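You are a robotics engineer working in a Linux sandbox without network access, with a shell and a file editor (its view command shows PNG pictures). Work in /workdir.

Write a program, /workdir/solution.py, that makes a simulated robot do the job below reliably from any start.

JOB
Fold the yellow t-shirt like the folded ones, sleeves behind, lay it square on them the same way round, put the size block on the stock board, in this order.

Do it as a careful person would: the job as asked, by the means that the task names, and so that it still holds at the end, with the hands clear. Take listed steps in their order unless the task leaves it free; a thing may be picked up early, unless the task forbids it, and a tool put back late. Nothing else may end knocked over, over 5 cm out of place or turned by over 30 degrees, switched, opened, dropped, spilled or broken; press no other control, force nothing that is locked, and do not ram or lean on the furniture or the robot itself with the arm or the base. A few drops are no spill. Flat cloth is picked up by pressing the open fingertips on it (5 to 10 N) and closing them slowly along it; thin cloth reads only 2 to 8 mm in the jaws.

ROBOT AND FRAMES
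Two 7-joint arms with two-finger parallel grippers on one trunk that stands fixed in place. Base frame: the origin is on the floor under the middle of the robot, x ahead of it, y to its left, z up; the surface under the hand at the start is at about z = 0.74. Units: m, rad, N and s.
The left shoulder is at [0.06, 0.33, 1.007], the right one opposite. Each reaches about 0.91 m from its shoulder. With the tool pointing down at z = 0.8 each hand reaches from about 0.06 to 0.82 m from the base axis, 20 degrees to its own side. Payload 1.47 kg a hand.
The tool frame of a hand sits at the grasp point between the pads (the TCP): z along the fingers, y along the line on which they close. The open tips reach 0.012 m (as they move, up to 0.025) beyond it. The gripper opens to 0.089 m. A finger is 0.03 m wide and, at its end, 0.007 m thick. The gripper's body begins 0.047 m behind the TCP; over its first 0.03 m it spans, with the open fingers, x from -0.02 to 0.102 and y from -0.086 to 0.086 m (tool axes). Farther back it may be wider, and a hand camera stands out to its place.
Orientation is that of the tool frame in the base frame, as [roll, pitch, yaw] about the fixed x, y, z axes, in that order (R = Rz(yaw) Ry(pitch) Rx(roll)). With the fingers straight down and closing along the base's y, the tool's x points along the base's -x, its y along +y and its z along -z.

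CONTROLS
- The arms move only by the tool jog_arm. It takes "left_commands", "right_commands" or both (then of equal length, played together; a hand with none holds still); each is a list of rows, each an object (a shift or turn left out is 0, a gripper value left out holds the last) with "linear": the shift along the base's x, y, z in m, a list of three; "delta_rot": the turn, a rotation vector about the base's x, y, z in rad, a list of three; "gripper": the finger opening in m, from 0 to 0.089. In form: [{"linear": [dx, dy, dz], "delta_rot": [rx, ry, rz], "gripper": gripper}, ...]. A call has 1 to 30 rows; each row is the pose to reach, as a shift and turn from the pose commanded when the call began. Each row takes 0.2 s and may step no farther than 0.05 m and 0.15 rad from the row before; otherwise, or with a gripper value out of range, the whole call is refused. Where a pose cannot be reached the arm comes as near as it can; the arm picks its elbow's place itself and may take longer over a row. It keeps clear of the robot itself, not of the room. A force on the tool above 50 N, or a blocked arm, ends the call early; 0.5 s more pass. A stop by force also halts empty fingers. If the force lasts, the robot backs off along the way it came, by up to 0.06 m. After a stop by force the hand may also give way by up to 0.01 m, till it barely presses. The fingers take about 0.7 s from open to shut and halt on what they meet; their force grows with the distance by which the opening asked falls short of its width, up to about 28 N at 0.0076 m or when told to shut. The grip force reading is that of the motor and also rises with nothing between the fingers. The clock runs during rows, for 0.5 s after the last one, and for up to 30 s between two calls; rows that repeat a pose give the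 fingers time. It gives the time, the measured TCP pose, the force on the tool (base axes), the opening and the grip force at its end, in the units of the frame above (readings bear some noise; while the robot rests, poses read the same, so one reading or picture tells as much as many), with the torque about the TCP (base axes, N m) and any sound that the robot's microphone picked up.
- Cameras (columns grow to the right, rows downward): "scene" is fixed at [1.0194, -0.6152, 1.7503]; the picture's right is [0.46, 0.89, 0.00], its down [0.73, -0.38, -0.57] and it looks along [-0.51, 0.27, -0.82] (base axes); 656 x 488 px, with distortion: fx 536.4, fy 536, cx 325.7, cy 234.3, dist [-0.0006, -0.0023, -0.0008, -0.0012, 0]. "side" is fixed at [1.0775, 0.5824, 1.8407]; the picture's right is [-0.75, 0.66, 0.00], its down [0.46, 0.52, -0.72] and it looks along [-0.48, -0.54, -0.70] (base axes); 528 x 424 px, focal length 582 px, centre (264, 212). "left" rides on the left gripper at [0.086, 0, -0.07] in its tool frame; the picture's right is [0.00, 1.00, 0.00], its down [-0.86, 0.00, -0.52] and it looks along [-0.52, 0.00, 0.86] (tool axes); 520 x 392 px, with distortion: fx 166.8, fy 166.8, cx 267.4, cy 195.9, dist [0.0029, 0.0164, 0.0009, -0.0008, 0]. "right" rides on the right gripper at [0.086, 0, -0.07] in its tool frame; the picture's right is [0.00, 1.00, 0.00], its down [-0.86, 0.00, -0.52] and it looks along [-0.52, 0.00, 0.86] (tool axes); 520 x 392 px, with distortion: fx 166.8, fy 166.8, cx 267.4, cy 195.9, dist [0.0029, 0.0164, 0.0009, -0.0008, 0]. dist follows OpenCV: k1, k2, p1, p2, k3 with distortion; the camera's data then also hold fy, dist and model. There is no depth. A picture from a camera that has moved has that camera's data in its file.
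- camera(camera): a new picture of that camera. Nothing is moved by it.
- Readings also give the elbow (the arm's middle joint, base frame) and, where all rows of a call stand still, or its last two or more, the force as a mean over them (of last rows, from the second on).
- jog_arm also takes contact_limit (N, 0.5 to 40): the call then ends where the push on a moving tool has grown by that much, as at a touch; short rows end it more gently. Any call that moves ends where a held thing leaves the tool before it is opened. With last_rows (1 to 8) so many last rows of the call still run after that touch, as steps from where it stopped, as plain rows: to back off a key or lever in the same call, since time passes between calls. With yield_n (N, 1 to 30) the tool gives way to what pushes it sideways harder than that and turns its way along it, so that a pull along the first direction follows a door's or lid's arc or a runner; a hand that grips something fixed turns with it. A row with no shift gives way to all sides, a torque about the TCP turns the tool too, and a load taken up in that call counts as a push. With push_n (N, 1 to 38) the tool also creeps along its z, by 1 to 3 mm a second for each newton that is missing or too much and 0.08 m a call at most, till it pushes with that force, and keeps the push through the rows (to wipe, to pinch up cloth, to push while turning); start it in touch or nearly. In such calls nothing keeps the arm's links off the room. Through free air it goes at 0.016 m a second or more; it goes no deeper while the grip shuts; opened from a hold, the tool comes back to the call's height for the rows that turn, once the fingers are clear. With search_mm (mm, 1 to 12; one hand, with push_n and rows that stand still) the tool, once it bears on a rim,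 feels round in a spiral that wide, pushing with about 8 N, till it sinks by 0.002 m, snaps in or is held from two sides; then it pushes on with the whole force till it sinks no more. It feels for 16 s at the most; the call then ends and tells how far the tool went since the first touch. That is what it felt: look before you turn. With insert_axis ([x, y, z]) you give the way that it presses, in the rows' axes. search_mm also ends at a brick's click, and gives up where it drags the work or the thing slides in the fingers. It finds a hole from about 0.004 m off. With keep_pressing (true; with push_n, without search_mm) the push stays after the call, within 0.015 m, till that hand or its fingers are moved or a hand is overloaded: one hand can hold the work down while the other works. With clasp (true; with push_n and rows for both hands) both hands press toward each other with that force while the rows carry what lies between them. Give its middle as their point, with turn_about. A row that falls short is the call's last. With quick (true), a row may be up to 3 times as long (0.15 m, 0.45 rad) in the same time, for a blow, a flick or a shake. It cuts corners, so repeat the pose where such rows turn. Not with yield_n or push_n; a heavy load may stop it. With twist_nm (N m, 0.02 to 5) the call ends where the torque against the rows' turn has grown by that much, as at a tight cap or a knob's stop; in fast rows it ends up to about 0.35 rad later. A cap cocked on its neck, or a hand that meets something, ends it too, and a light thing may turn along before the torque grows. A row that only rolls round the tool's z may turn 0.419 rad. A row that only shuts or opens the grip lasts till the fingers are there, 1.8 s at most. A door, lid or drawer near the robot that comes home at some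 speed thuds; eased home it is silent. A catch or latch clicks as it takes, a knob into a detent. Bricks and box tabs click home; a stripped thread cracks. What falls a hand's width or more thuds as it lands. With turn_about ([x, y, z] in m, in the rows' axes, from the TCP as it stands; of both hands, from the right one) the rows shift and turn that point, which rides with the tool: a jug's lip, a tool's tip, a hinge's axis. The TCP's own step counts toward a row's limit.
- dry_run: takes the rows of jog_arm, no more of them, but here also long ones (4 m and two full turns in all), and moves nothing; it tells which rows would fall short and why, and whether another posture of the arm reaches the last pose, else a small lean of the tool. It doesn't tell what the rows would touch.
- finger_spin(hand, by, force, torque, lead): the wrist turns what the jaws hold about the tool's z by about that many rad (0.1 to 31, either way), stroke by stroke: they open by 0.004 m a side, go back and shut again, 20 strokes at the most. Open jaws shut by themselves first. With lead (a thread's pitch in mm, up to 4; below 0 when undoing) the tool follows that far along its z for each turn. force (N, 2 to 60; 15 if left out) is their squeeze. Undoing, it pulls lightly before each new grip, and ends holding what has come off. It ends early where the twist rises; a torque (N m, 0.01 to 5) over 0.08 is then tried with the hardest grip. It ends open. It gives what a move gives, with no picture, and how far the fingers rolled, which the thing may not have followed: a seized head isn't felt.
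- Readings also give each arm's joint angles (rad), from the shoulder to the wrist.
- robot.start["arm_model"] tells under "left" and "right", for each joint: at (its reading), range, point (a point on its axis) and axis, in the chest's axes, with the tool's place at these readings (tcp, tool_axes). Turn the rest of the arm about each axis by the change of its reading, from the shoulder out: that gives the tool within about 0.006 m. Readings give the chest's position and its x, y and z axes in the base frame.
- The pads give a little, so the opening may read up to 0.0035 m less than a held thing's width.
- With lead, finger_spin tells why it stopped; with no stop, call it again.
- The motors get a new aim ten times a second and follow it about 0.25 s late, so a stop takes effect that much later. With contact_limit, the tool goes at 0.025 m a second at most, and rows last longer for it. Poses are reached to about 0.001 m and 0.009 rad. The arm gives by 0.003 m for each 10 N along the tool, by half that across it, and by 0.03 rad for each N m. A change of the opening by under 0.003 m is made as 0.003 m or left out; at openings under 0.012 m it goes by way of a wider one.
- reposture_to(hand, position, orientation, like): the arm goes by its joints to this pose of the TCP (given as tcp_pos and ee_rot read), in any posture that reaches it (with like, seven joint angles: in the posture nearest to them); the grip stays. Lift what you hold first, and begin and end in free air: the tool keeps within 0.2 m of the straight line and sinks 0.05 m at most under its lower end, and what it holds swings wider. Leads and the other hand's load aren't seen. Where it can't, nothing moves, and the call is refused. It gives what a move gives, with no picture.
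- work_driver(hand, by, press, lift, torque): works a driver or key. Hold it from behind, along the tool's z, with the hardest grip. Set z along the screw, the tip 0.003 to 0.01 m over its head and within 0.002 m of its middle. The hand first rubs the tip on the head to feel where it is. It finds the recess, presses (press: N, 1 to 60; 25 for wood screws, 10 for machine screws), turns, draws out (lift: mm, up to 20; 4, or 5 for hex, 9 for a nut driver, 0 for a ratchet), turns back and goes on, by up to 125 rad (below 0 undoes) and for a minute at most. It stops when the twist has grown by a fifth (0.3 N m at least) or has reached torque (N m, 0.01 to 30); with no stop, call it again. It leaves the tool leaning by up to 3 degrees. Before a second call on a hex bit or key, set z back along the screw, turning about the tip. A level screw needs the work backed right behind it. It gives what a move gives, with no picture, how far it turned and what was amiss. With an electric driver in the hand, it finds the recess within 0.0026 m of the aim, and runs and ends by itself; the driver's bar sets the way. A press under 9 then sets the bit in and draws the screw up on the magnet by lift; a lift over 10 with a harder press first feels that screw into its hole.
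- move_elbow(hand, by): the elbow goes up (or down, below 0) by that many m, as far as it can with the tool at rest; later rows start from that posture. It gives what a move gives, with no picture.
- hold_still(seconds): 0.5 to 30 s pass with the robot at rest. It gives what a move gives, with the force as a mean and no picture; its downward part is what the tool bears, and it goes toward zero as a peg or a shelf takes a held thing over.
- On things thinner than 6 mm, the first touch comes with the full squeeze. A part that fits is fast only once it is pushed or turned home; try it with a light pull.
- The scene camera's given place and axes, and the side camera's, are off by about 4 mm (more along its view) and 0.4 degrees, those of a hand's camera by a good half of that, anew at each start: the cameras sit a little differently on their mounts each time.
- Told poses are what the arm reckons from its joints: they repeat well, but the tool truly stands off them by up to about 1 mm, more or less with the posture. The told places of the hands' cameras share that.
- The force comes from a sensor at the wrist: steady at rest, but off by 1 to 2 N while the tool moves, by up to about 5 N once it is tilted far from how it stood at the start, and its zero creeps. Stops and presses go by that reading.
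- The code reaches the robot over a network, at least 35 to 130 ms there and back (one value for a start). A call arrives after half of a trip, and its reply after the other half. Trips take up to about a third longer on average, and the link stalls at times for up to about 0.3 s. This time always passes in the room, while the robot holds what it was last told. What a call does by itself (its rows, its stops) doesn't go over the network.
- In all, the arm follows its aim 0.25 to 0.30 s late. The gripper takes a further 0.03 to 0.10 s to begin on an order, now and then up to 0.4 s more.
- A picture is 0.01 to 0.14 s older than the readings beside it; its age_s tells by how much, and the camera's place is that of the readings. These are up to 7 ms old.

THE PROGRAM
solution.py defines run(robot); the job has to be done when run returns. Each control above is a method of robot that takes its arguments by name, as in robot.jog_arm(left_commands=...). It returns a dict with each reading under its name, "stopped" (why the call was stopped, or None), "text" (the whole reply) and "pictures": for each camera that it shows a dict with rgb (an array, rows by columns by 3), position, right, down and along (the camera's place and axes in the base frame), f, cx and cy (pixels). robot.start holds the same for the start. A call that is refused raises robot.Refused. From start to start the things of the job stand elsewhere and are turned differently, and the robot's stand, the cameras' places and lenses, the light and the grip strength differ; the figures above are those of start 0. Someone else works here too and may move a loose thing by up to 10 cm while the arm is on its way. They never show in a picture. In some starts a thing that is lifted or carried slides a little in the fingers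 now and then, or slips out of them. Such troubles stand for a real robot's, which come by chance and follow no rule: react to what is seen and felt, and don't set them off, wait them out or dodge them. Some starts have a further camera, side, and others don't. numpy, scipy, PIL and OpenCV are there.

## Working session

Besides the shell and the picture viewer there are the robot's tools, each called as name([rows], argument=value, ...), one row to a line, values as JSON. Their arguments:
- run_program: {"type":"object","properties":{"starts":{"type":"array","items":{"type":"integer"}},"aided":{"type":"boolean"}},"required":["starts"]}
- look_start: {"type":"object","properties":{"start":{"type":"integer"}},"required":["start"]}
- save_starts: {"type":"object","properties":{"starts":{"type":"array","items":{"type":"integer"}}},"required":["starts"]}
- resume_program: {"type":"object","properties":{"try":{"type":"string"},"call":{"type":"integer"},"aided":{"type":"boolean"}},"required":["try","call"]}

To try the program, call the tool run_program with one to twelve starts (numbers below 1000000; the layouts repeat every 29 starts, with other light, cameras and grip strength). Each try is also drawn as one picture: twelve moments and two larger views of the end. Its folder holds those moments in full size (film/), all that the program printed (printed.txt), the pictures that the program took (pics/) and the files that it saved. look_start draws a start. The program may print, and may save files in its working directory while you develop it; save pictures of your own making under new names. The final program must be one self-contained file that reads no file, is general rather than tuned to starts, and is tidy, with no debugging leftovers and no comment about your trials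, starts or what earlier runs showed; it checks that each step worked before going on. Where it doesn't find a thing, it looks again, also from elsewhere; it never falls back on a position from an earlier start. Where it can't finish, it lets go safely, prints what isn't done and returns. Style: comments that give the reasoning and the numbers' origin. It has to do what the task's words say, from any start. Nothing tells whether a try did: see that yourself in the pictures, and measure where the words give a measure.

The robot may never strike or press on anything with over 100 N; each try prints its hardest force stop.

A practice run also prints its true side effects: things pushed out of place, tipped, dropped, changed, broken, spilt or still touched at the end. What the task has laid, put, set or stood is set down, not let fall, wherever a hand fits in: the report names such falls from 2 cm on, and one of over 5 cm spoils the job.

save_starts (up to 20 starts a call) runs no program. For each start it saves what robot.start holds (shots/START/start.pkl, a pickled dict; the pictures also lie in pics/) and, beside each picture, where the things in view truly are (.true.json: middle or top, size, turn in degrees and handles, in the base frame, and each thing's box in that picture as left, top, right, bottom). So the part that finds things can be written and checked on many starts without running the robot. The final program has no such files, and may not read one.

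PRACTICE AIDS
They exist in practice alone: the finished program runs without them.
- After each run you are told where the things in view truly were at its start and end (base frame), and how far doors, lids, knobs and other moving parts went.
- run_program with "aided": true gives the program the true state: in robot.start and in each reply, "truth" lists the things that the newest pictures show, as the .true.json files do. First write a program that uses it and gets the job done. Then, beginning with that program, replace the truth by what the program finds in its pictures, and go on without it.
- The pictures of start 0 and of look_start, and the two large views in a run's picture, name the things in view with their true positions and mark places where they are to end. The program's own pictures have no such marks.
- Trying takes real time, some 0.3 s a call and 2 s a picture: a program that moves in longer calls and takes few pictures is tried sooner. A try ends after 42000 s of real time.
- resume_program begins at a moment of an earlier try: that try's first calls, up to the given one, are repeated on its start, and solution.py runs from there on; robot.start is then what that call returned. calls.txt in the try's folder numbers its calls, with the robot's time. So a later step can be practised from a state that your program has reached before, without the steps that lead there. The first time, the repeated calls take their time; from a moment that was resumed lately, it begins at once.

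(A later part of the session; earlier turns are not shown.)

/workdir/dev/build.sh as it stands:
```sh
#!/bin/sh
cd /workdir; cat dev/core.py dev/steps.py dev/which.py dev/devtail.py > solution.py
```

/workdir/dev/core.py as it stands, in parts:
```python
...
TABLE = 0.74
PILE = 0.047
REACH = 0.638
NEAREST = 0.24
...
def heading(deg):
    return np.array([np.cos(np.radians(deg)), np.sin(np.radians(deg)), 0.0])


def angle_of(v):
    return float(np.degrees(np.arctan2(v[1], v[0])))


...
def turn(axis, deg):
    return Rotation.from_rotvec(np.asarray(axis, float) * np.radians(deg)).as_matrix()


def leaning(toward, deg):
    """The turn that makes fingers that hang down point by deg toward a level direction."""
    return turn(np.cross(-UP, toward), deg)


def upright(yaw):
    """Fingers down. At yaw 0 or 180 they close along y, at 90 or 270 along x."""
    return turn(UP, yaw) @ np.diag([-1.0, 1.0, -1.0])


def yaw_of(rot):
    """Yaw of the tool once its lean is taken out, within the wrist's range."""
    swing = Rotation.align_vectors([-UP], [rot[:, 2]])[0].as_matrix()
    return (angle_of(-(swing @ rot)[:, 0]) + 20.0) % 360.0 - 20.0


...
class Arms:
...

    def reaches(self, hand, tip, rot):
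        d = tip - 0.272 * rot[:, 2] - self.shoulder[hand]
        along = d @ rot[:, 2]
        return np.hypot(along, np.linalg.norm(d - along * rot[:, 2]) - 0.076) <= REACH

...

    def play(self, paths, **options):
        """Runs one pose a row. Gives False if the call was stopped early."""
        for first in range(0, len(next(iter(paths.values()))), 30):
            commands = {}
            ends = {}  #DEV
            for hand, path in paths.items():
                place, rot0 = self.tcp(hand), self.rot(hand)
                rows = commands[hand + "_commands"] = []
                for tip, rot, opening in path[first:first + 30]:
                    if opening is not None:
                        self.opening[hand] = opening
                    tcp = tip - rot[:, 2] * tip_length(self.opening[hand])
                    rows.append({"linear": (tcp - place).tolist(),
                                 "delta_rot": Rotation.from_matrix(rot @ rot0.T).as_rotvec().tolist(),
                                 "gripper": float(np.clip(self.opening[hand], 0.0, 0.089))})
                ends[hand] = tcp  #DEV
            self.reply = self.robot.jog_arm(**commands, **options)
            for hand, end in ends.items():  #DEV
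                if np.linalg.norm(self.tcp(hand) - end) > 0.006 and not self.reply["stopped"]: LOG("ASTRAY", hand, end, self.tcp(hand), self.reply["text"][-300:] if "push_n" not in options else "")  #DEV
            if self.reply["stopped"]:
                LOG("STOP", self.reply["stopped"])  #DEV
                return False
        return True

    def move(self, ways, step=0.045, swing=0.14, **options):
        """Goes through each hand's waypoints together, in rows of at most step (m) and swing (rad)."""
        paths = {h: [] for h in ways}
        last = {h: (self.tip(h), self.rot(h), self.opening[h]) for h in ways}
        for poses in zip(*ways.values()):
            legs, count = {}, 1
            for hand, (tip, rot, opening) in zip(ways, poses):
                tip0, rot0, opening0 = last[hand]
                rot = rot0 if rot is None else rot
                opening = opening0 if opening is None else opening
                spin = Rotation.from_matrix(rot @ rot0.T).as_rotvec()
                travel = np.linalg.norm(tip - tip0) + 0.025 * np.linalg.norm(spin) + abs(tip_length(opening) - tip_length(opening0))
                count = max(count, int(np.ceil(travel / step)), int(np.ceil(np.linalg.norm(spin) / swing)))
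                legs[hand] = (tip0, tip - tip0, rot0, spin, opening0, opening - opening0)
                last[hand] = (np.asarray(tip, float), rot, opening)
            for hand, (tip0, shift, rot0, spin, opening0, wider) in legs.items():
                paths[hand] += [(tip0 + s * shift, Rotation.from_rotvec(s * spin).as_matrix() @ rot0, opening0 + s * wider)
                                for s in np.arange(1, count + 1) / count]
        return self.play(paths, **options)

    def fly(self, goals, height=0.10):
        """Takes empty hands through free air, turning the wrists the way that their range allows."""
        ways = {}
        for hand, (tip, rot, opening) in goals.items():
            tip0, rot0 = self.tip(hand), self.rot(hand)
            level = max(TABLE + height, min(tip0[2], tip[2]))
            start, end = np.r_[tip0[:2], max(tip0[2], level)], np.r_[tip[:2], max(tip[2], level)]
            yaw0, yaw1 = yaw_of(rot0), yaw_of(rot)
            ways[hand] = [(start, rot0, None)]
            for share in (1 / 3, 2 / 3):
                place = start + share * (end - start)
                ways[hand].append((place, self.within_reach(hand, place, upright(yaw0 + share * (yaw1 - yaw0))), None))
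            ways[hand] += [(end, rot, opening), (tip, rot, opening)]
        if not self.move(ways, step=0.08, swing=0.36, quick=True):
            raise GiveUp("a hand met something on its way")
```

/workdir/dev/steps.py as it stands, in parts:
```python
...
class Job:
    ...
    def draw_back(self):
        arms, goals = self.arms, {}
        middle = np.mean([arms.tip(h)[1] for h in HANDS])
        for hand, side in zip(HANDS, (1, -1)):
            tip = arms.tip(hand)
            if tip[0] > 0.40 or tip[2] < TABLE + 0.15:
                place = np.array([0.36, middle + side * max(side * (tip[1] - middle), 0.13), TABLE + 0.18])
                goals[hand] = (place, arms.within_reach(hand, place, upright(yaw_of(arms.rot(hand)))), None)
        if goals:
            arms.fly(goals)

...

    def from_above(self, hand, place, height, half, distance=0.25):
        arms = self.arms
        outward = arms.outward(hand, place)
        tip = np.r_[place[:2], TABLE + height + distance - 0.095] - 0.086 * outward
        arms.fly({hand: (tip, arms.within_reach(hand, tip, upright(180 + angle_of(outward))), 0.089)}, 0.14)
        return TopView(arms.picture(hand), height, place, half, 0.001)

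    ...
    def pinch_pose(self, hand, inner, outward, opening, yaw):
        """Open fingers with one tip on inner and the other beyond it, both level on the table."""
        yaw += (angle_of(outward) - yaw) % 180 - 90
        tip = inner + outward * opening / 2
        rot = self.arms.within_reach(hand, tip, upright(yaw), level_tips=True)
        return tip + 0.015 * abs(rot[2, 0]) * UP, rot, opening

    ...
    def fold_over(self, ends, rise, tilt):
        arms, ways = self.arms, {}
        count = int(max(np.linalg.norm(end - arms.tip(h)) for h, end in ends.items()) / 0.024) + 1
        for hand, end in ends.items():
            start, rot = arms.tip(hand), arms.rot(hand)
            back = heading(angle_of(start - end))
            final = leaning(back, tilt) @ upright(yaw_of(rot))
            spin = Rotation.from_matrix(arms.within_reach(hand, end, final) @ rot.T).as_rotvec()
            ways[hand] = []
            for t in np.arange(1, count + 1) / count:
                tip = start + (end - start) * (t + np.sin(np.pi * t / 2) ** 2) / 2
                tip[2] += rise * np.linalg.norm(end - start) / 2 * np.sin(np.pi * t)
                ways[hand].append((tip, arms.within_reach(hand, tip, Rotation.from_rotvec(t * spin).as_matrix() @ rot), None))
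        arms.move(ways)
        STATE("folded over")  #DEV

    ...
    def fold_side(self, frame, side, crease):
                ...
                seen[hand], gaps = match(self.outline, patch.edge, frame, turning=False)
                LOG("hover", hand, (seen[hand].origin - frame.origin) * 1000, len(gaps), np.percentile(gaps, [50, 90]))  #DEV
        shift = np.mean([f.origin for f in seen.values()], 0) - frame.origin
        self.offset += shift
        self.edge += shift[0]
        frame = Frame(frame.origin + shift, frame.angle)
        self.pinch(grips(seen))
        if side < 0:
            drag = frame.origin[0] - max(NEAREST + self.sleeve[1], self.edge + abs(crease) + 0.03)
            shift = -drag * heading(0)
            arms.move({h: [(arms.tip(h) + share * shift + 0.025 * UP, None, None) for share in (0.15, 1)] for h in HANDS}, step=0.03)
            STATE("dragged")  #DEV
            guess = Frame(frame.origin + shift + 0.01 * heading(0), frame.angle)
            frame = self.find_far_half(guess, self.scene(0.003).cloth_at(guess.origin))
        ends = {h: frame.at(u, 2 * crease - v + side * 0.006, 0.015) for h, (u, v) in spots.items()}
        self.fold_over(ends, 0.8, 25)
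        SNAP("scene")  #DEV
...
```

View /workdir/dev/m2.png

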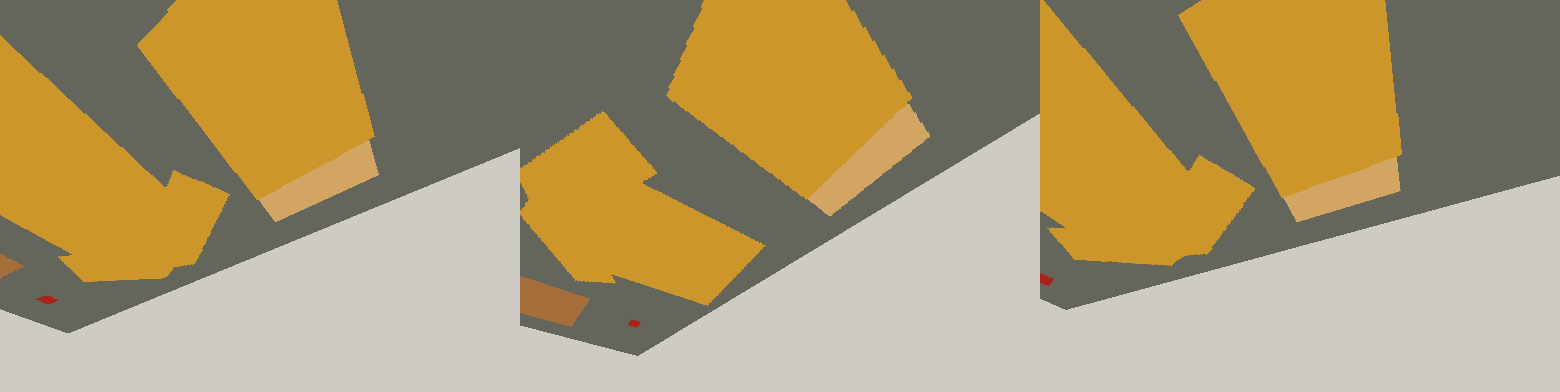

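```bash
cd /workdir; python3 - <<'E'
s=open('dev/core.py').read()
a=s.index("    def reaches"); b=s.index("    def play")
s=s[:a]+'''    def stretch(self, hand, tip, rot):
        """How far the wrist has to be from the shoulder."""
        d = tip - 0.272 * rot[:, 2] - self.shoulder[hand]
        along = d @ rot[:, 2]
        return np.hypot(along, np.linalg.norm(d - along * rot[:, 2]) - 0.076)

    def reaches(self, hand, tip, rot):
        return REACH[0] <= self.stretch(hand, tip, rot) <= REACH[1]

    def outward(self, hand, place):
        return heading(angle_of(place - self.shoulder[hand]))

    def within_reach(self, hand, tip, rot):
        """rot, leant from or to the shoulder just as far as the arm needs to reach the tip."""
        toward = self.outward(hand, tip) * np.sign(self.stretch(hand, tip, rot) - REACH[0])
        for deg in range(75):
            leant = leaning(toward, deg) @ rot
            if self.reaches(hand, tip, leant):
                break
        return leant

    def level_tips(self, hand, tip, yaw):
        """Fingers down, leant for reach about the closing line rather than along it."""
        for cost in range(0, 80, 2):
            for along in range(0, cost // 4 + 1, 2):
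                for sx, sy in ((1, 1), (1, -1), (-1, 1), (-1, -1)):
                    rot = upright(yaw) @ turn((0, 1, 0), sy * min(cost - 4 * along, 36)) @ turn((1, 0, 0), sx * along)
                    if self.reaches(hand, tip, rot):
                        return rot
        return self.within_reach(hand, tip, upright(yaw))

'''+s[b:]
s=s.replace("REACH = 0.638","REACH = (0.17, 0.640)")
s=s.replace("rot = rot0 if rot is None else rot\n","rot = self.within_reach(hand, tip, rot0 if rot is None else rot)\n")
s=s.replace("ways[hand].append((place, self.within_reach(hand, place, upright(yaw0 + share * (yaw1 - yaw0))), None))","ways[hand].append((place, upright(yaw0 + share * (yaw1 - yaw0)), None))")
open('dev/core.py','w').write(s)
s=open('dev/steps.py').read()
s=s.replace("arms.within_reach(hand, place, upright(yaw_of(arms.rot(hand))))","upright(yaw_of(arms.rot(hand)))")
s=s.replace('''distance=0.25):''','''distance=0.3):''')
s=s.replace('''        tip = np.r_[place[:2], TABLE + height + distance - 0.095] - 0.086 * outward
        arms.fly({hand: (tip, arms.within_reach(hand, tip, upright(180 + angle_of(outward))), 0.089)}, 0.14)
''','''        rot = leaning(outward, 13) @ upright(180 + angle_of(outward))
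        tip = np.r_[place[:2], TABLE + height + distance] - rot @ (0.086, 0, -0.082)
        arms.fly({hand: (tip, rot, 0.089)}, 0.14)
''')
s=s.replace("self.arms.within_reach(hand, tip, upright(yaw), level_tips=True)","self.arms.level_tips(hand, tip, yaw)")
s=s.replace("arms.within_reach(hand, tip, Rotation.from_rotvec(t * spin).as_matrix() @ rot)","Rotation.from_rotvec(t * spin).as_matrix() @ rot")
s=s.replace("self.edge + abs(crease) + 0.03)","self.edge + abs(crease) + 0.015)")
open('dev/steps.py','w').write(s)
E
dev/build.sh; SAVE=1 python3 dev/fake.py 13 26 10 5 2 20 3 7 19 11 18 16; grep -h "pile\|Trace\|Error" /tmp/fake/*/log.txt; cat /tmp/fake/2/log.txt | grep -v "far half\|hover\|open"
```

```text
== start 13
   sim time 109 calls 84 cloth-pile [-0.003  0.001]
== start 26
   sim time 109 calls 84 cloth-pile [-0.005  0.001]
== start 10
   sim time 115 calls 85 cloth-pile [-0.008 -0.   ]
== start 5
   sim time 125 calls 90 cloth-pile [-0.011 -0.006]
== start 2
   sim time 114 calls 84 cloth-pile [-0.009  0.001]
== start 20
   sim time 109 calls 84 cloth-pile [-0.006  0.013]
== start 3
   sim time 109 calls 84 cloth-pile [-0.007  0.001]
== start 7
   sim time 110 calls 84 cloth-pile [-0.01   0.002]
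== start 19
   sim time 112 calls 84 cloth-pile [-0.008 -0.001]
== start 11
   sim time 123 calls 90 cloth-pile [-0.009  0.001]
== start 18
   sim time 115 calls 84 cloth-pile [-0.003  0.001]
== start 16
   sim time 112 calls 84 cloth-pile [-0.012 -0.006]
[4 3s] pile F(0.561,-0.804,6.6) 0.235 0.192
[4 3s] pile F(0.614,-0.682,-0.1) 0.232 0.191
[4 3s] pile F(0.616,-0.665,0.8) 0.234 0.192
[4 3s] pile F(0.612,-0.701,16.2) 0.234 0.193
[4 3s] pile F(0.616,-0.698,-1.0) 0.234 0.191
[4 3s] pile F(0.616,-0.665,0.8) 0.234 0.193
[4 3s] pile F(0.666,-0.565,1.0) 0.233 0.192
[4 3s] pile F(0.617,-0.738,-8.0) 0.235 0.194
[4 3s] pile F(0.616,-0.765,0.9) 0.234 0.192
[4 3s] pile F(0.616,-0.665,0.7) 0.234 0.192
[4 3s] pile F(0.665,-0.689,6.8) 0.235 0.192
[4 3s] pile F(0.616,-0.665,1.0) 0.234 0.193
[0 0s] 2 {'hem_in': '0.019', 'sh_in': '0.016', 'half_tilt': '0', 'half_wipe': '0.000'} ('corner', 0.045, 0.085)
[4 3s] pile F(0.666,-0.565,1.0) 0.233 0.192
[4 3s] survey F(0.674,-0.155,181.6) 0.455 [0.116,0.258] [-0.224,0.168] 0.394
[7 10s] slid l [0.565,-0.12,0.744] F[0, 0, 0] w0.0500 r [0.763,-0.297,0.744] F[0, 0, 0] w0.0500
[13 19s] slid l [0.549,-0.11,0.744] F[0, 0, 0] w0.0500 r [0.776,-0.314,0.744] F[0, 0, 0] w0.0500
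[21 29s] pinched l [0.531,0.02,0.743] F[0, 0, 0] w0.0030 r [0.438,-0.3,0.743] F[0, 0, 0] w0.0030
[22 31s] dragged l [0.351,0.02,0.768] F[0, 0, 0] w0.0030 r [0.259,-0.3,0.768] F[0, 0, 0] w0.0030
[24 34s] folded over l [0.461,0.021,0.755] F[0, 0, 0] w0.0030 r [0.554,-0.3,0.755] F[0, 0, 0] w0.0030
[28 38s] near crease [-0.096,-0.096,-0.096,-0.096,-0.096,-0.096,-0.096,-0.096,-0.096,-0.096,-0.096,-0.096]
[33 44s] pinched l [0.656,0.019,0.743] F[0, 0, 0] w0.0030 r [0.749,-0.301,0.743] F[0, 0, 0] w0.0030
[34 47s] folded over l [0.545,0.02,0.755] F[0, 0, 0] w0.0030 r [0.45,-0.301,0.755] F[0, 0, 0] w0.0030
[38 51s] folded F(0.504,-0.188,269.9) F(0.506,-0.187,269.9) 0.454 [0.192,0.192,0.192,0.192,0.192,0.192,0.192,0.19,0.19,0.192,0.19,0.192]
[41 57s] slid l [0.596,-0.107,0.749] F[0, 0, 0] w0.0300 r [0.529,-0.343,0.749] F[0, 0, 0] w0.0300
[44 60s] folded F(0.603,-0.185,225.0) F(0.602,-0.183,225.1) 0.454 [0.194,0.194,0.194,0.194,0.194,0.194,0.194,0.192,0.192,0.194,0.194,0.192]
[47 68s] slid l [0.703,0.005,0.75] F[0, 0, 0] w0.0300 r [0.489,-0.115,0.749] F[0, 0, 0] w0.0300
[50 71s] folded F(0.653,-0.055,180.0) F(0.652,-0.053,180.3) 0.452 [0.192,0.192,0.192,0.19,0.192,0.192,0.192,0.194,0.19,0.19,0.19,0.192]
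[55 78s] pinched l [0.45,0.021,0.743] F[0, 0, 0] w0.0030 r [0.45,-0.129,0.743] F[0, 0, 0] w0.0030
[56 80s] dragged l [0.24,0.02,0.783] F[0, 0, 0] w0.0030 r [0.24,-0.13,0.783] F[0, 0, 0] w0.0030
[57 80s] hem -0.016 -0.016 {'left': '[0.2,-0.075]', 'right': '[0.201,0.075]'}
[58 84s] folded over l [0.664,0.022,0.764] F[0, 0, 0] w0.0030 r [0.665,-0.128,0.764] F[0, 0, 0] w0.0030
[62 89s] folded F(0.568,-0.053,0.3) F(0.579,-0.054,0.5) 0.239 [0.19,0.19,0.19,0.19,0.192,0.192,0.192,0.192,0.192,0.194,0.192,0.192]
[65 91s] BUNDLE
[69 98s] pinched l [0.36,0.077,0.92] F[0, 0, 0] w0.0200 r [0.649,-0.113,0.749] F[0, 0, 0] w0.0030
[76 107s] laid l [0.36,0.077,0.92] F[0, 0, 0] w0.0200 r [0.735,-0.621,0.795] F[0, 0, 0] w0.0030
[84 114s] end real 3.221
```

run_program(starts=[13,3,7,19,11,18,26,10,2,5,20,16], aided=true)

```text
start 13: the program ran to its end; ended at 130 s after 84 calls; force stops 0; side effects: none; picture: runs/007_start13/film.png
truly, at the start (base frame, m): yellow t-shirt middle [0.619, -0.255, 0.742], its own corners (two of the hem, then the upper outer ends) [[0.845, -0.081, 0.742], [0.857, -0.413, 0.742], [0.513, -0.512, 0.743], [0.495, -0.007, 0.742]], the middle of its top edge [0.417, -0.262, 0.742], 100% lying open; size block middle [0.512, 0.136, 0.751], turned -95.0 degrees; stock board top [0.58, -0.665, 0.745], turned -90.0 degrees; folded yellow t-shirt middle [0.616, -0.663, 0.776], turned -89.0 degrees; stock board middle [0.58, -0.665, 0.742], turned -90.0 degrees; folded yellow t-shirt middle [0.623, -0.668, 0.755], turned -91.0 degrees; plywood shirt bin middle [0.753, 0.104, 0.765], turned -95.0 degrees
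truly, at the end (base frame, m): yellow t-shirt middle [0.621, -0.618, 0.784], its own corners (two of the hem, then the upper outer ends) [[0.733, -0.49, 0.744], [0.657, -0.66, 0.788], [0.752, -0.655, 0.749], [0.548, -0.585, 0.784]], the middle of its top edge [0.55, -0.627, 0.807], 32% lying open; size block middle [0.512, 0.136, 0.751], turned -95.0 degrees; stock board middle [0.58, -0.665, 0.742], turned -90.0 degrees; folded yellow t-shirt middle [0.618, -0.703, 0.776], turned -90.0 degrees; folded yellow t-shirt middle [0.624, -0.682, 0.755], turned -92.0 degrees

start 3: the program ran to its end; ended at 122 s after 84 calls; force stops 0; side effects: none; picture: runs/007_start3/film.png
truly, at the start (base frame, m): yellow t-shirt middle [0.632, -0.255, 0.742], its own corners (two of the hem, then the upper outer ends) [[0.397, -0.418, 0.742], [0.403, -0.085, 0.742], [0.751, -0.005, 0.743], [0.743, -0.509, 0.742]], the middle of its top edge [0.834, -0.258, 0.742], 100% lying open; size block middle [0.517, 0.131, 0.751], turned -114.0 degrees; stock board top [0.58, -0.665, 0.745], turned -90.0 degrees; folded yellow t-shirt middle [0.616, -0.663, 0.776], turned -89.0 degrees; stock board middle [0.58, -0.665, 0.742], turned -90.0 degrees; folded yellow t-shirt middle [0.623, -0.668, 0.755], turned -91.0 degrees; plywood shirt bin middle [0.752, 0.141, 0.765], turned -97.0 degrees
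truly, at the end (base frame, m): yellow t-shirt middle [0.6, -0.626, 0.78], its own corners (two of the hem, then the upper outer ends) [[0.731, -0.555, 0.753], [0.605, -0.787, 0.742], [0.652, -0.768, 0.774], [0.576, -0.525, 0.741]], the middle of its top edge [0.693, -0.549, 0.759], 41% lying open; size block middle [0.517, 0.131, 0.751], turned -114.0 degrees; stock board middle [0.58, -0.665, 0.742], turned -90.0 degrees; folded yellow t-shirt middle [0.616, -0.673, 0.776], turned -88.0 degrees; folded yellow t-shirt middle [0.623, -0.668, 0.755], turned -91.0 degrees

start 7: the program ran to its end; ended at 126 s after 84 calls; force stops 0; side effects: none; picture: runs/007_start7/film.png
truly, at the start (base frame, m): yellow t-shirt middle [0.632, -0.255, 0.742], its own corners (two of the hem, then the upper outer ends) [[0.39, -0.407, 0.742], [0.411, -0.074, 0.742], [0.763, -0.011, 0.743], [0.73, -0.515, 0.742]], the middle of its top edge [0.834, -0.268, 0.742], 100% lying open; size block middle [0.482, 0.118, 0.751], turned -103.0 degrees; stock board top [0.58, -0.665, 0.745], turned -90.0 degrees; folded yellow t-shirt middle [0.616, -0.663, 0.776], turned -89.0 degrees; stock board middle [0.58, -0.665, 0.742], turned -90.0 degrees; folded yellow t-shirt middle [0.623, -0.668, 0.755], turned -91.0 degrees; plywood shirt bin middle [0.755, 0.131, 0.765], turned -91.0 degrees
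truly, at the end (base frame, m): yellow t-shirt middle [0.618, -0.626, 0.783], its own corners (two of the hem, then the upper outer ends) [[0.726, -0.589, 0.784], [0.721, -0.756, 0.796], [0.72, -0.774, 0.802], [0.547, -0.61, 0.793]], the middle of its top edge [0.704, -0.543, 0.757], 37% lying open; size block middle [0.482, 0.118, 0.751], turned -103.0 degrees; stock board middle [0.58, -0.665, 0.742], turned -90.0 degrees; folded yellow t-shirt middle [0.624, -0.668, 0.755], turned -91.0 degrees; folded yellow t-shirt middle [0.64, -0.694, 0.776], turned -90.0 degrees

start 19: the program ran to its end; ended at 124 s after 84 calls; force stops 0; side effects: none; picture: runs/007_start19/film.png
truly, at the start (base frame, m): yellow t-shirt middle [0.619, -0.255, 0.742], its own corners (two of the hem, then the upper outer ends) [[0.859, -0.1, 0.742], [0.843, -0.432, 0.742], [0.492, -0.501, 0.743], [0.517, 0.003, 0.742]], the middle of its top edge [0.417, -0.245, 0.742], 100% lying open; size block middle [0.49, 0.164, 0.751], turned -60.0 degrees; stock board top [0.58, -0.665, 0.745], turned -90.0 degrees; folded yellow t-shirt middle [0.616, -0.663, 0.776], turned -89.0 degrees; stock board middle [0.58, -0.665, 0.742], turned -90.0 degrees; folded yellow t-shirt middle [0.623, -0.668, 0.755], turned -91.0 degrees
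truly, at the end (base frame, m): yellow t-shirt middle [0.584, -0.601, 0.776], its own corners (two of the hem, then the upper outer ends) [[0.61, -0.402, 0.742], [0.657, -0.686, 0.788], [0.711, -0.789, 0.759], [0.521, -0.402, 0.751]], the middle of its top edge [0.577, -0.628, 0.805], 40% lying open; size block middle [0.49, 0.164, 0.751], turned -60.0 degrees; stock board middle [0.58, -0.665, 0.742], turned -90.0 degrees; folded yellow t-shirt middle [0.624, -0.668, 0.755], turned -90.0 degrees; folded yellow t-shirt middle [0.66, -0.689, 0.776], turned -77.0 degrees

start 11: the program ran to its end; ended at 90 s after 55 calls; force stops 0; side effects: none; picture: runs/007_start11/film.png
truly, at the start (base frame, m): yellow t-shirt middle [0.619, -0.254, 0.742], its own corners (two of the hem, then the upper outer ends) [[0.87, -0.117, 0.742], [0.829, -0.448, 0.742], [0.475, -0.491, 0.743], [0.536, 0.01, 0.742]], the middle of its top edge [0.418, -0.23, 0.742], 100% lying open; size block middle [0.513, 0.14, 0.751], turned -96.0 degrees; stock board top [0.578, -0.681, 0.745], turned -91.0 degrees; folded yellow t-shirt middle [0.613, -0.68, 0.776], turned -90.0 degrees; stock board middle [0.578, -0.681, 0.742], turned -91.0 degrees; folded yellow t-shirt middle [0.621, -0.685, 0.755], turned -92.0 degrees
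truly, at the end (base frame, m): yellow t-shirt middle [0.591, -0.156, 0.747], its own corners (two of the hem, then the upper outer ends) [[0.763, -0.017, 0.743], [0.813, -0.175, 0.759], [0.492, -0.073, 0.757], [0.479, -0.223, 0.749]], the middle of its top edge [0.393, -0.152, 0.742], 51% lying open; size block middle [0.513, 0.14, 0.751], turned -96.0 degrees; stock board top [0.578, -0.681, 0.745], turned -91.0 degrees

start 18: the program ran to its end; ended at 128 s after 85 calls; force stops 1, the hardest at 61 N; side effects: none; picture: runs/007_start18/film.png
truly, at the start (base frame, m): yellow t-shirt middle [0.632, -0.255, 0.742], its own corners (two of the hem, then the upper outer ends) [[0.394, -0.412, 0.742], [0.407, -0.08, 0.742], [0.756, -0.008, 0.743], [0.737, -0.512, 0.742]], the middle of its top edge [0.834, -0.263, 0.742], 100% lying open; size block middle [0.479, 0.115, 0.751], turned -87.0 degrees; stock board top [0.58, -0.697, 0.745], turned -92.0 degrees
truly, at the end (base frame, m): yellow t-shirt middle [0.546, -0.652, 0.772], its own corners (two of the hem, then the upper outer ends) [[0.604, -0.502, 0.754], [0.73, -0.554, 0.757], [0.45, -0.659, 0.758], [0.521, -0.758, 0.8]], the middle of its top edge [0.425, -0.771, 0.747], 40% lying open; size block middle [0.479, 0.115, 0.751], turned -87.0 degrees; plywood shirt bin middle [0.83, 0.113, 0.765], turned -98.0 degrees; folded yellow t-shirt middle [0.617, -0.73, 0.776], turned -90.0 degrees; folded yellow t-shirt middle [0.623, -0.711, 0.755], turned -94.0 degrees; stock board middle [0.58, -0.697, 0.742], turned -92.0 degrees

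start 26: the program ran to its end; ended at 126 s after 84 calls; force stops 0; side effects: none; picture: runs/007_start26/film.png
truly, at the start (base frame, m): yellow t-shirt middle [0.619, -0.355, 0.742], its own corners (two of the hem, then the upper outer ends) [[0.838, -0.172, 0.742], [0.863, -0.504, 0.742], [0.524, -0.616, 0.743], [0.485, -0.112, 0.742]], the middle of its top edge [0.417, -0.371, 0.742], 100% lying open; size block middle [0.509, 0.042, 0.751], turned -86.0 degrees; stock board top [0.58, -0.765, 0.745], turned -90.0 degrees
truly, at the end (base frame, m): yellow t-shirt middle [0.602, -0.74, 0.783], its own corners (two of the hem, then the upper outer ends) [[0.705, -0.677, 0.769], [0.711, -0.787, 0.793], [0.619, -0.676, 0.776], [0.624, -0.792, 0.804]], the middle of its top edge [0.658, -0.769, 0.819], 24% lying open; size block middle [0.509, 0.042, 0.751], turned -86.0 degrees; stock board middle [0.58, -0.765, 0.742], turned -90.0 degrees; folded yellow t-shirt middle [0.624, -0.775, 0.755], turned -90.0 degrees; folded yellow t-shirt middle [0.628, -0.88, 0.776], turned -85.0 degrees; plywood shirt bin middle [0.73, 0.015, 0.765], turned -100.0 degrees

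start 10: the program ran to its end; ended at 112 s after 69 calls; force stops 0; side effects: none; picture: runs/007_start10/film.png
truly, at the start (base frame, m): yellow t-shirt middle [0.582, -0.354, 0.742], its own corners (two of the hem, then the upper outer ends) [[0.382, -0.558, 0.742], [0.325, -0.23, 0.742], [0.652, -0.086, 0.743], [0.738, -0.583, 0.742]], the middle of its top edge [0.781, -0.319, 0.742], 100% lying open; size block middle [0.441, 0.012, 0.751], turned -83.0 degrees; stock board top [0.526, -0.807, 0.745], turned -84.0 degrees; plywood shirt bin middle [0.708, 0.049, 0.765], turned -88.0 degrees; folded yellow t-shirt middle [0.561, -0.801, 0.776], turned -83.0 degrees; folded yellow t-shirt middle [0.571, -0.8, 0.755], turned -84.0 degrees; stock board middle [0.526, -0.807, 0.742], turned -84.0 degrees
truly, at the end (base frame, m): yellow t-shirt middle [0.448, -0.261, 0.749], its own corners (two of the hem, then the upper outer ends) [[0.578, -0.101, 0.742], [0.566, -0.432, 0.742], [0.518, -0.465, 0.753], [0.48, -0.046, 0.75]], the middle of its top edge [0.374, -0.273, 0.771], 52% lying open; size block middle [0.441, 0.012, 0.751], turned -83.0 degrees; stock board top [0.526, -0.807, 0.745], turned -84.0 degrees; plywood shirt bin middle [0.708, 0.049, 0.765], turned -88.0 degrees

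start 2: the program ran to its end; ended at 122 s after 84 calls; force stops 0; side effects: none; picture: runs/007_start2/film.png
truly, at the start (base frame, m): yellow t-shirt middle [0.669, -0.155, 0.742], its own corners (two of the hem, then the upper outer ends) [[0.896, 0.018, 0.742], [0.905, -0.315, 0.742], [0.561, -0.411, 0.743], [0.547, 0.094, 0.742]], the middle of its top edge [0.467, -0.161, 0.742], 100% lying open; size block middle [0.533, 0.214, 0.751], turned -72.0 degrees; stock board top [0.63, -0.565, 0.745], turned -90.0 degrees; folded yellow t-shirt middle [0.666, -0.563, 0.776], turned -89.0 degrees; stock board middle [0.63, -0.565, 0.742], turned -90.0 degrees; folded yellow t-shirt middle [0.673, -0.568, 0.755], turned -91.0 degrees
truly, at the end (base frame, m): yellow t-shirt middle [0.662, -0.507, 0.794], its own corners (two of the hem, then the upper outer ends) [[0.775, -0.511, 0.805], [0.76, -0.606, 0.796], [0.686, -0.435, 0.767], [0.696, -0.53, 0.797]], the middle of its top edge [0.68, -0.553, 0.808], 25% lying open; size block middle [0.533, 0.214, 0.751], turned -72.0 degrees; stock board middle [0.63, -0.565, 0.742], turned -90.0 degrees; folded yellow t-shirt middle [0.666, -0.563, 0.776], turned -89.0 degrees; folded yellow t-shirt middle [0.673, -0.568, 0.755], turned -91.0 degrees

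start 5: the program ran to its end; ended at 139 s after 90 calls; force stops 0; side effects: none; picture: runs/007_start5/film.png
truly, at the start (base frame, m): yellow t-shirt middle [0.682, -0.255, 0.742], its own corners (two of the hem, then the upper outer ends) [[0.444, -0.414, 0.742], [0.456, -0.081, 0.742], [0.805, -0.007, 0.743], [0.788, -0.512, 0.742]], the middle of its top edge [0.884, -0.262, 0.742], 100% lying open; size block middle [0.545, 0.134, 0.751], turned -92.0 degrees; stock board top [0.629, -0.693, 0.745], turned -84.0 degrees; plywood shirt bin middle [0.805, 0.14, 0.765], turned -87.0 degrees; folded yellow t-shirt middle [0.664, -0.687, 0.776], turned -83.0 degrees; stock board middle [0.629, -0.693, 0.742], turned -84.0 degrees; folded yellow t-shirt middle [0.674, -0.686, 0.755], turned -84.0 degrees
truly, at the end (base frame, m): yellow t-shirt middle [0.701, -0.665, 0.805], its own corners (two of the hem, then the upper outer ends) [[0.804, -0.613, 0.77], [0.736, -0.722, 0.788], [0.769, -0.722, 0.787], [0.719, -0.554, 0.741]], the middle of its top edge [0.794, -0.656, 0.804], 25% lying open; size block middle [0.545, 0.134, 0.751], turned -92.0 degrees; stock board middle [0.631, -0.687, 0.742], turned -85.0 degrees; folded yellow t-shirt middle [0.667, -0.682, 0.776], turned -85.0 degrees; folded yellow t-shirt middle [0.677, -0.682, 0.755], turned -86.0 degrees

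start 20: the program ran to its end; ended at 120 s after 84 calls; force stops 0; side effects: none; picture: runs/007_start20/film.png
truly, at the start (base frame, m): yellow t-shirt middle [0.619, -0.305, 0.742], its own corners (two of the hem, then the upper outer ends) [[0.845, -0.13, 0.742], [0.857, -0.463, 0.742], [0.514, -0.562, 0.743], [0.495, -0.057, 0.742]], the middle of its top edge [0.417, -0.313, 0.742], 100% lying open; size block middle [0.479, 0.069, 0.751], turned -111.0 degrees; stock board top [0.581, -0.732, 0.745], turned -99.0 degrees; plywood shirt bin middle [0.767, 0.075, 0.765], turned -98.0 degrees; folded yellow t-shirt middle [0.616, -0.736, 0.776], turned -99.0 degrees; stock board middle [0.581, -0.732, 0.742], turned -99.0 degrees; folded yellow t-shirt middle [0.623, -0.749, 0.755], turned -100.0 degrees
truly, at the end (base frame, m): yellow t-shirt middle [0.599, -0.719, 0.79], its own corners (two of the hem, then the upper outer ends) [[0.687, -0.695, 0.785], [0.684, -0.778, 0.792], [0.623, -0.69, 0.783], [0.617, -0.778, 0.8]], the middle of its top edge [0.715, -0.72, 0.783], 25% lying open; size block middle [0.479, 0.069, 0.751], turned -111.0 degrees; stock board middle [0.581, -0.732, 0.742], turned -99.0 degrees; folded yellow t-shirt middle [0.613, -0.794, 0.776], turned -94.0 degrees; folded yellow t-shirt middle [0.62, -0.768, 0.755], turned -98.0 degrees

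start 16: the program ran to its end; ended at 119 s after 84 calls; force stops 0; side effects: none; picture: runs/007_start16/film.png
truly, at the start (base frame, m): yellow t-shirt middle [0.619, -0.255, 0.742], its own corners (two of the hem, then the upper outer ends) [[0.85, -0.087, 0.742], [0.852, -0.42, 0.742], [0.507, -0.508, 0.743], [0.502, -0.004, 0.742]], the middle of its top edge [0.417, -0.257, 0.742], 100% lying open; size block middle [0.522, 0.151, 0.751], turned -89.0 degrees; stock board top [0.578, -0.71, 0.745], turned -75.0 degrees; folded yellow t-shirt middle [0.612, -0.699, 0.776], turned -74.0 degrees; plywood shirt bin middle [0.786, 0.137, 0.765], turned -98.0 degrees; folded yellow t-shirt middle [0.621, -0.697, 0.755], turned -76.0 degrees; stock board middle [0.578, -0.71, 0.742], turned -75.0 degrees
truly, at the end (base frame, m): yellow t-shirt middle [0.589, -0.549, 0.759], its own corners (two of the hem, then the upper outer ends) [[0.738, -0.622, 0.772], [0.499, -0.643, 0.747], [0.376, -0.591, 0.754], [0.78, -0.519, 0.754]], the middle of its top edge [0.587, -0.519, 0.77], 37% lying open; size block middle [0.522, 0.151, 0.751], turned -89.0 degrees; stock board top [0.578, -0.71, 0.745], turned -75.0 degrees; stock board middle [0.578, -0.71, 0.742], turned -75.0 degrees; folded yellow t-shirt middle [0.614, -0.701, 0.776], turned -78.0 degrees; folded yellow t-shirt middle [0.621, -0.697, 0.755], turned -76.0 degrees
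```

```bash
cd /workdir; ls runs/007_start7 runs/007_start7/pics | tr '\n' ' '; echo; cat runs/007_start7/log.txt; for i in 13 3 19 11 18 26 10 2 5 20 16; do echo "== $i"; grep -h "^\[0 \|ASTRAY\|STOP\|Error\|GiveUp\|end real" runs/007_start$i/log.txt | cut -c1-250; done
```

```text
runs/007_start7: calls.txt film film.png log.txt pics printed.txt solution.py  runs/007_start7/pics: 000_left.json 000_left.png 000_right.json 000_right.png 000_scene.json 000_scene.png 000_side.json 000_side.png 001_scene.json 001_scene.png 002_scene.json 002_scene.png 004_right.json 004_right.png 012_scene.json 012_scene.png 019_scene.json 019_scene.png 021_left.json 021_left.png 022_right.json 022_right.png 027_scene.json 027_scene.png 029_scene.json 029_scene.png 033_scene.json 033_scene.png 035_left.json 035_left.png 036_right.json 036_right.png 042_scene.json 042_scene.png 045_scene.json 045_scene.png 052_scene.json 052_scene.png 059_scene.json 059_scene.png 061_left.json 061_left.png 062_right.json 062_right.png 067_scene.json 067_scene.png 069_scene.json 069_scene.png 072_scene.json 072_scene.png 074_right.json 074_right.png 075_side.json 075_side.png 077_right.json 077_right.png 083_scene.json 083_scene.png 084_side.json 084_side.png 086_scene.json 086_scene.png 087_side.json 087_side.png 089_scene.json 089_scene.png 090_side.json 090_side.png 093_right.json 093_right.png 096_scene.json 096_scene.png 097_side.json 097_side.png 
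[0 0s] 7 {'hem_in': '0.019', 'sh_in': '0.016', 'half_tilt': '15', 'half_wipe': '0.000'} ('corner', 0.05, 0.07)
[4 3s] pile F(0.615,-0.664,1.2) 0.220 0.179
[4 3s] survey F(0.617,-0.247,356.3) 0.454 [0.113,0.259] [-0.222,0.162] 0.340
[7 12s] slid l [0.587,-0.134,0.742] F[-1, 0, 4] w0.0509 r [0.612,-0.436,0.743] F[1, 1, 4] w0.0505
[10 15s] open F(0.629,-0.282,313.2) F(0.621,-0.282,313.3) [0.001,0.003,0.005]
[13 22s] slid l [0.586,-0.134,0.742] F[-2, 0, 4] w0.0505 r [0.612,-0.437,0.743] F[2, 0, 5] w0.0505
[16 25s] open F(0.629,-0.282,270.0) F(0.626,-0.279,271.9) [0.004,0.016,0.029]
[18 27s] hover left [3.998,-14.443,0.0] 191 [0.001,0.002]
[19 27s] hover right [5.239,-11.81,0.0] 246 [0.001,0.002]
[21 31s] pinched l [0.478,-0.094,0.741] F[-2, 0, 8] w0.0034 r [0.39,-0.41,0.742] F[-2, 0, 5] w0.0015
[22 33s] dragged l [0.345,-0.092,0.762] F[0, 0, 0] w0.0034 r [0.257,-0.409,0.765] F[0, 0, 0] w0.0015
[23 33s] far half F(0.509,-0.292,271.9) F(0.497,-0.294,272.2) [0.001,0.004,0.006]
[24 38s] folded over l [0.454,-0.09,0.755] F[0, 0, 0] w0.0030 r [0.566,-0.402,0.756] F[0, 0, 0] w0.0015
[28 43s] far half F(0.497,-0.294,272.2) F(0.498,-0.293,272.1) [0.002,0.004,0.006]
[28 43s] near crease [-0.098,-0.098,-0.097,-0.096,-0.096,-0.095,-0.094,-0.095,-0.094,-0.094,-0.094,-0.093]
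[30 47s] hover left [-0.078,3.199,0.0] 217 [0.001,0.001]
[31 47s] hover right [-0.32,4.445,0.0] 187 [0.001,0.001]
[33 50s] pinched l [0.637,-0.081,0.742] F[1, 0, 5] w0.0015 r [0.749,-0.39,0.742] F[1, 0, 5] w0.0000
[34 55s] folded over l [0.515,-0.082,0.751] F[0, -1, 0] w0.0015 r [0.426,-0.402,0.75] F[0, 0, 0] w0.0000
[38 59s] folded F(0.498,-0.290,272.1) F(0.525,-0.271,289.7) 0.460 [0.192,0.196,0.196,0.198,0.198,0.206,0.217,0.227,0.286,0.309,0.331,0.341]
[41 68s] ASTRAY right [0.478,-0.436,0.774] [0.479,-0.436,0.767] 
[41 68s] slid l [0.544,-0.2,0.744] F[-2, 0, 4] w0.0296 r [0.479,-0.437,0.743] F[1, 0, 4] w0.0304
[44 72s] folded F(0.551,-0.277,225.0) F(0.553,-0.281,227.6) 0.443 [0.185,0.188,0.191,0.198,0.205,0.213,0.22,0.226,0.283,0.301,0.32,0.329]
[47 79s] ASTRAY right [0.437,-0.207,0.774] [0.438,-0.208,0.767] 
[47 79s] slid l [0.652,-0.089,0.744] F[-1, -1, 4] w0.0296 r [0.437,-0.208,0.743] F[0, -1, 3] w0.0304
[50 83s] folded F(0.601,-0.147,180.0) F(0.602,-0.154,179.3) 0.451 [0.188,0.192,0.196,0.204,0.208,0.214,0.22,0.224,0.274,0.292,0.306,0.318]
[55 90s] pinched l [0.416,-0.024,0.742] F[-2, 1, 6] w0.0015 r [0.448,-0.282,0.742] F[-2, -1, 6] w0.0027
[56 92s] dragged l [0.24,-0.02,0.779] F[0, 0, 0] w0.0015 r [0.272,-0.28,0.779] F[0, 0, 0] w0.0027
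[57 92s] hem -0.056 -0.050 {'left': '[0.185,-0.13]', 'right': '[0.15,0.13]'}
[58 97s] folded over l [0.64,-0.027,0.765] F[-1, 0, 0] w0.0015 r [0.602,-0.284,0.764] F[0, 0, 0] w0.0027
[62 102s] folded F(0.557,-0.154,-0.7) F(0.534,-0.148,-20.7) 0.273 [0.183,0.236,0.278,0.284,0.285,0.285,0.285,0.293,0.293,0.293,0.292,0.286]
[65 104s] BUNDLE
[69 111s] ASTRAY right [0.588,-0.27,0.774] [0.591,-0.272,0.769] 
[69 111s] pinched l [0.36,-0.025,0.921] F[0, 0, 0] w0.0198 r [0.591,-0.272,0.744] F[1, -2, 8] w0.0065
[76 119s] laid l [0.36,-0.025,0.921] F[-1, 0, 0] w0.0198 r [0.709,-0.755,0.796] F[0, 1, 0] w0.0061
[84 125s] end real 2726.282
== 13
[0 0s] 13 {'hem_in': '0.019', 'sh_in': '0.022', 'half_tilt': '15', 'half_wipe': '0.000'} ('side', 0.04, 0.075)
[41 70s] ASTRAY left [0.539,-0.206,0.776] [0.54,-0.208,0.769] 
[42 72s] ASTRAY left [0.54,-0.208,0.799] [0.54,-0.205,0.792] , 2.391, 0.045, 0.583, 0.407]
[47 82s] ASTRAY left [0.646,-0.096,0.774] [0.647,-0.096,0.768] 
[84 130s] end real 2631.012
== 3
[0 0s] 3 {'hem_in': '0.015', 'sh_in': '0.032', 'half_tilt': '15', 'half_wipe': '0.000'} ('side', 0.05, 0.12)
[8 13s] ASTRAY right [0.609,-0.434,0.794] [0.606,-0.435,0.789] 0.71, 1.852, -0.56, 0.84, 0.702]
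[41 67s] ASTRAY right [0.476,-0.433,0.774] [0.477,-0.434,0.767] 
[47 77s] ASTRAY right [0.436,-0.205,0.774] [0.436,-0.205,0.766] 
[69 107s] ASTRAY right [0.577,-0.268,0.774] [0.581,-0.271,0.768] 
[70 110s] ASTRAY right [0.608,-0.471,0.885] [0.604,-0.468,0.88] 7
[84 122s] end real 2482.429
== 19
[0 0s] 19 {'hem_in': '0.015', 'sh_in': '0.022', 'half_tilt': '15', 'half_wipe': '0.025'} ('corner', 0.06, 0.1)
[34 56s] ASTRAY left [0.622,-0.091,0.778] [0.621,-0.091,0.771] , 2.454, -1.208, -0.093, 2.389]
[41 68s] ASTRAY left [0.54,-0.216,0.776] [0.542,-0.218,0.77] 
[41 68s] ASTRAY right [0.475,-0.457,0.774] [0.476,-0.457,0.767] 
[47 80s] ASTRAY left [0.648,-0.106,0.775] [0.649,-0.107,0.768] 
[47 80s] ASTRAY right [0.435,-0.229,0.774] [0.435,-0.228,0.767] 
[70 113s] ASTRAY right [0.467,-0.559,0.865] [0.464,-0.557,0.859] _grasp_force: 9.9
[84 124s] end real 2253.488
== 11
[0 0s] 11 {'hem_in': '0.019', 'sh_in': '0.032', 'half_tilt': '15', 'half_wipe': '0.025'} ('hang', 0.05, 0)
[47 80s] ASTRAY right [0.431,-0.21,0.774] [0.431,-0.211,0.767] 
[51 88s] ASTRAY left [0.39,-0.1,0.822] [0.381,-0.077,0.889] , 2.206, 2.189, -1.239, -0.588]
[51 88s] ASTRAY right [0.394,-0.228,0.822] [0.386,-0.24,0.881] , 2.206, 2.189, -1.239, -0.588]
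[54 90s] ASTRAY left [0.39,-0.1,0.767] [0.381,-0.079,0.88]  2.258, 1.946, -1.477, -0.354]
[54 90s] ASTRAY right [0.394,-0.228,0.767] [0.387,-0.238,0.865]  2.258, 1.946, -1.477, -0.354]
[54 90s] end real 1752.684
== 18
[0 0s] 18 {'hem_in': '0.015', 'sh_in': '0.016', 'half_tilt': '15', 'half_wipe': '0.025'} ('lead', 0.04, 0.08)
[60 95s] STOP stopped in row 11 (left hand): the force on the tool passed its limit at 61 N (the readings are from after the stop); the commanded pose is now the measured one
[61 98s] ASTRAY left [0.36,-0.032,0.945] [0.752,-0.084,0.871] lbow: [0.3129, -0.3411, 1.1639]
[61 98s] ASTRAY right [0.36,-0.292,0.945] [0.76,-0.232,0.875] lbow: [0.3129, -0.3411, 1.1639]
[83 127s] ASTRAY left [0.36,-0.095,0.945] [0.751,-0.083,0.872]  -0.485, 1.256]
[83 127s] ASTRAY right [0.36,-0.663,0.932] [0.538,-0.662,1.004]  -0.485, 1.256]
[85 127s] end real 2642.844
== 26
[0 0s] 26 {'hem_in': '0.019', 'sh_in': '0.022', 'half_tilt': '0', 'half_wipe': '0.000'} ('side', 0.06, 0.065)
[14 24s] ASTRAY left [0.506,-0.313,0.798] [0.505,-0.313,0.769] 95, 0.918, 0.733, 1.25, -0.592]
[14 24s] ASTRAY right [0.734,-0.516,0.795] [0.734,-0.516,0.776] 95, 0.918, 0.733, 1.25, -0.592]
[15 26s] ASTRAY left [0.36,-0.286,0.942] [0.505,-0.314,0.778] 365, 0.89, 0.721, 1.326, -0.583]
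[15 26s] ASTRAY right [0.36,-0.546,0.942] [0.734,-0.516,0.818] 365, 0.89, 0.721, 1.326, -0.583]
[17 27s] ASTRAY left [0.483,-0.203,0.824] [0.505,-0.314,0.803] 2.293, 0.862, 0.77, 1.388, -0.59]
[17 27s] ASTRAY right [0.386,-0.517,0.825] [0.733,-0.516,0.841] 2.293, 0.862, 0.77, 1.388, -0.59]
[33 51s] ASTRAY left [0.639,-0.189,0.772] [0.64,-0.194,0.77] 
[41 67s] ASTRAY left [0.541,-0.3,0.777] [0.544,-0.302,0.772] 
[47 79s] ASTRAY left [0.647,-0.188,0.777] [0.651,-0.19,0.771] 
[51 87s] ASTRAY left [0.389,-0.198,0.823] [0.387,-0.193,0.87] 18, 2.594, 0.766, 1.004, 0.969]
[51 87s] ASTRAY right [0.401,-0.326,0.823] [0.401,-0.326,0.862] 18, 2.594, 0.766, 1.004, 0.969]
[54 88s] ASTRAY left [0.389,-0.198,0.768] [0.389,-0.197,0.798] 2.649, 0.838, 0.677, 0.97]
[54 88s] ASTRAY right [0.401,-0.326,0.768] [0.401,-0.326,0.784] 2.649, 0.838, 0.677, 0.97]
[56 93s] ASTRAY left [0.24,-0.203,0.808] [0.358,-0.199,0.804] 084, 2.782, 0.62, 0.703, 1.114]
[56 93s] ASTRAY right [0.257,-0.328,0.808] [0.361,-0.327,0.807] 084, 2.782, 0.62, 0.703, 1.114]
[70 116s] ASTRAY right [0.613,-0.571,0.83] [0.61,-0.569,0.822] ight_grasp_force: 24.1
[79 122s] ASTRAY right [0.616,-0.802,0.903] [0.616,-0.801,0.896] right_joint angles: [-0.942, 1.056, 0.611, 0.766, -0.546, 1.318, -0.536]
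[84 126s] end real 2753.046
== 10
[0 0s] 10 {'hem_in': '0.015', 'sh_in': '0.032', 'half_tilt': '0', 'half_wipe': '0.000'} ('lead', 0.05, 0.1)
[41 69s] ASTRAY left [0.488,-0.294,0.778] [0.493,-0.301,0.771] 
[41 69s] ASTRAY right [0.424,-0.542,0.774] [0.424,-0.543,0.767] 
[42 70s] ASTRAY left [0.493,-0.301,0.801] [0.493,-0.298,0.794] , 2.396, -0.618, 0.674, 0.799]
[47 80s] ASTRAY left [0.595,-0.186,0.777] [0.599,-0.189,0.77] 
[47 80s] ASTRAY right [0.383,-0.313,0.774] [0.384,-0.314,0.767] 
[48 82s] ASTRAY left [0.599,-0.189,0.8] [0.598,-0.186,0.793] 2.74, -0.604, 0.597, 1.283]
[66 110s] ASTRAY right [0.36,-0.128,0.825] [0.373,-0.166,0.884]  hand out of reach, approached as far as the arm can: row 8 (row 8: the arm would meet the other arm; short by 0.007 m and 0.105 rad)
[68 112s] ASTRAY right [0.36,-0.128,0.77] [0.373,-0.165,0.884] t hand out of reach, approached as far as the arm can: row 1 (row 1: the arm would meet the other arm; short by 0.021 m and 0.14 rad)
[68 112s] end real 1840.950
== 2
[0 0s] 2 {'hem_in': '0.019', 'sh_in': '0.016', 'half_tilt': '0', 'half_wipe': '0.000'} ('corner', 0.045, 0.085)
[70 110s] ASTRAY right [0.508,-0.391,0.85] [0.504,-0.391,0.844] 065
[84 122s] end real 2515.499
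== 5
[0 0s] 5 {'hem_in': '0.015', 'sh_in': '0.022', 'half_tilt': '0', 'half_wipe': '0.025'} ('hang', 0.04, 0)
[41 68s] ASTRAY left [0.591,-0.201,0.776] [0.592,-0.203,0.771] 
[41 68s] ASTRAY right [0.526,-0.442,0.774] [0.528,-0.443,0.767] 
[47 79s] ASTRAY left [0.697,-0.089,0.776] [0.7,-0.09,0.769] 
[47 79s] ASTRAY right [0.485,-0.214,0.774] [0.486,-0.214,0.767] 
[88 137s] STOP stopped in row 3 (right hand): the held thing left the tool; the commanded pose is now the measured one
[90 139s] end real 2536.608
== 20
[0 0s] 20 {'hem_in': '0.019', 'sh_in': '0.032', 'half_tilt': '0', 'half_wipe': '0.025'} ('side', 0.03, 0.09)
[15 25s] ASTRAY left [0.36,-0.24,0.942] [0.504,-0.269,0.845] , 0.997, 0.705, 1.353, -0.616]
[15 25s] ASTRAY right [0.36,-0.5,0.942] [0.73,-0.468,0.861] , 0.997, 0.705, 1.353, -0.616]
[17 27s] ASTRAY left [0.479,-0.146,0.824] [0.505,-0.269,0.858] 309, 0.995, 0.703, 1.36, -0.616]
[17 27s] ASTRAY right [0.379,-0.456,0.825] [0.73,-0.469,0.864] 309, 0.995, 0.703, 1.36, -0.616]
[84 120s] end real 2799.104
== 16
[0 0s] 16 {'hem_in': '0.015', 'sh_in': '0.016', 'half_tilt': '0', 'half_wipe': '0.025'} ('corner', 0.07, 0.065)
[34 51s] STOP stopped in row 3 (right hand): the held thing left the tool; the commanded pose is now the measured one
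[41 65s] ASTRAY left [0.538,-0.201,0.776] [0.54,-0.203,0.769] 
[47 76s] ASTRAY left [0.646,-0.092,0.774] [0.647,-0.093,0.767] 
[69 104s] ASTRAY right [0.538,-0.007,0.774] [0.541,-0.005,0.768] 
[70 109s] ASTRAY right [0.43,-0.446,0.83] [0.427,-0.448,0.824] force: 27.8
[84 119s] end real 2172.232
```

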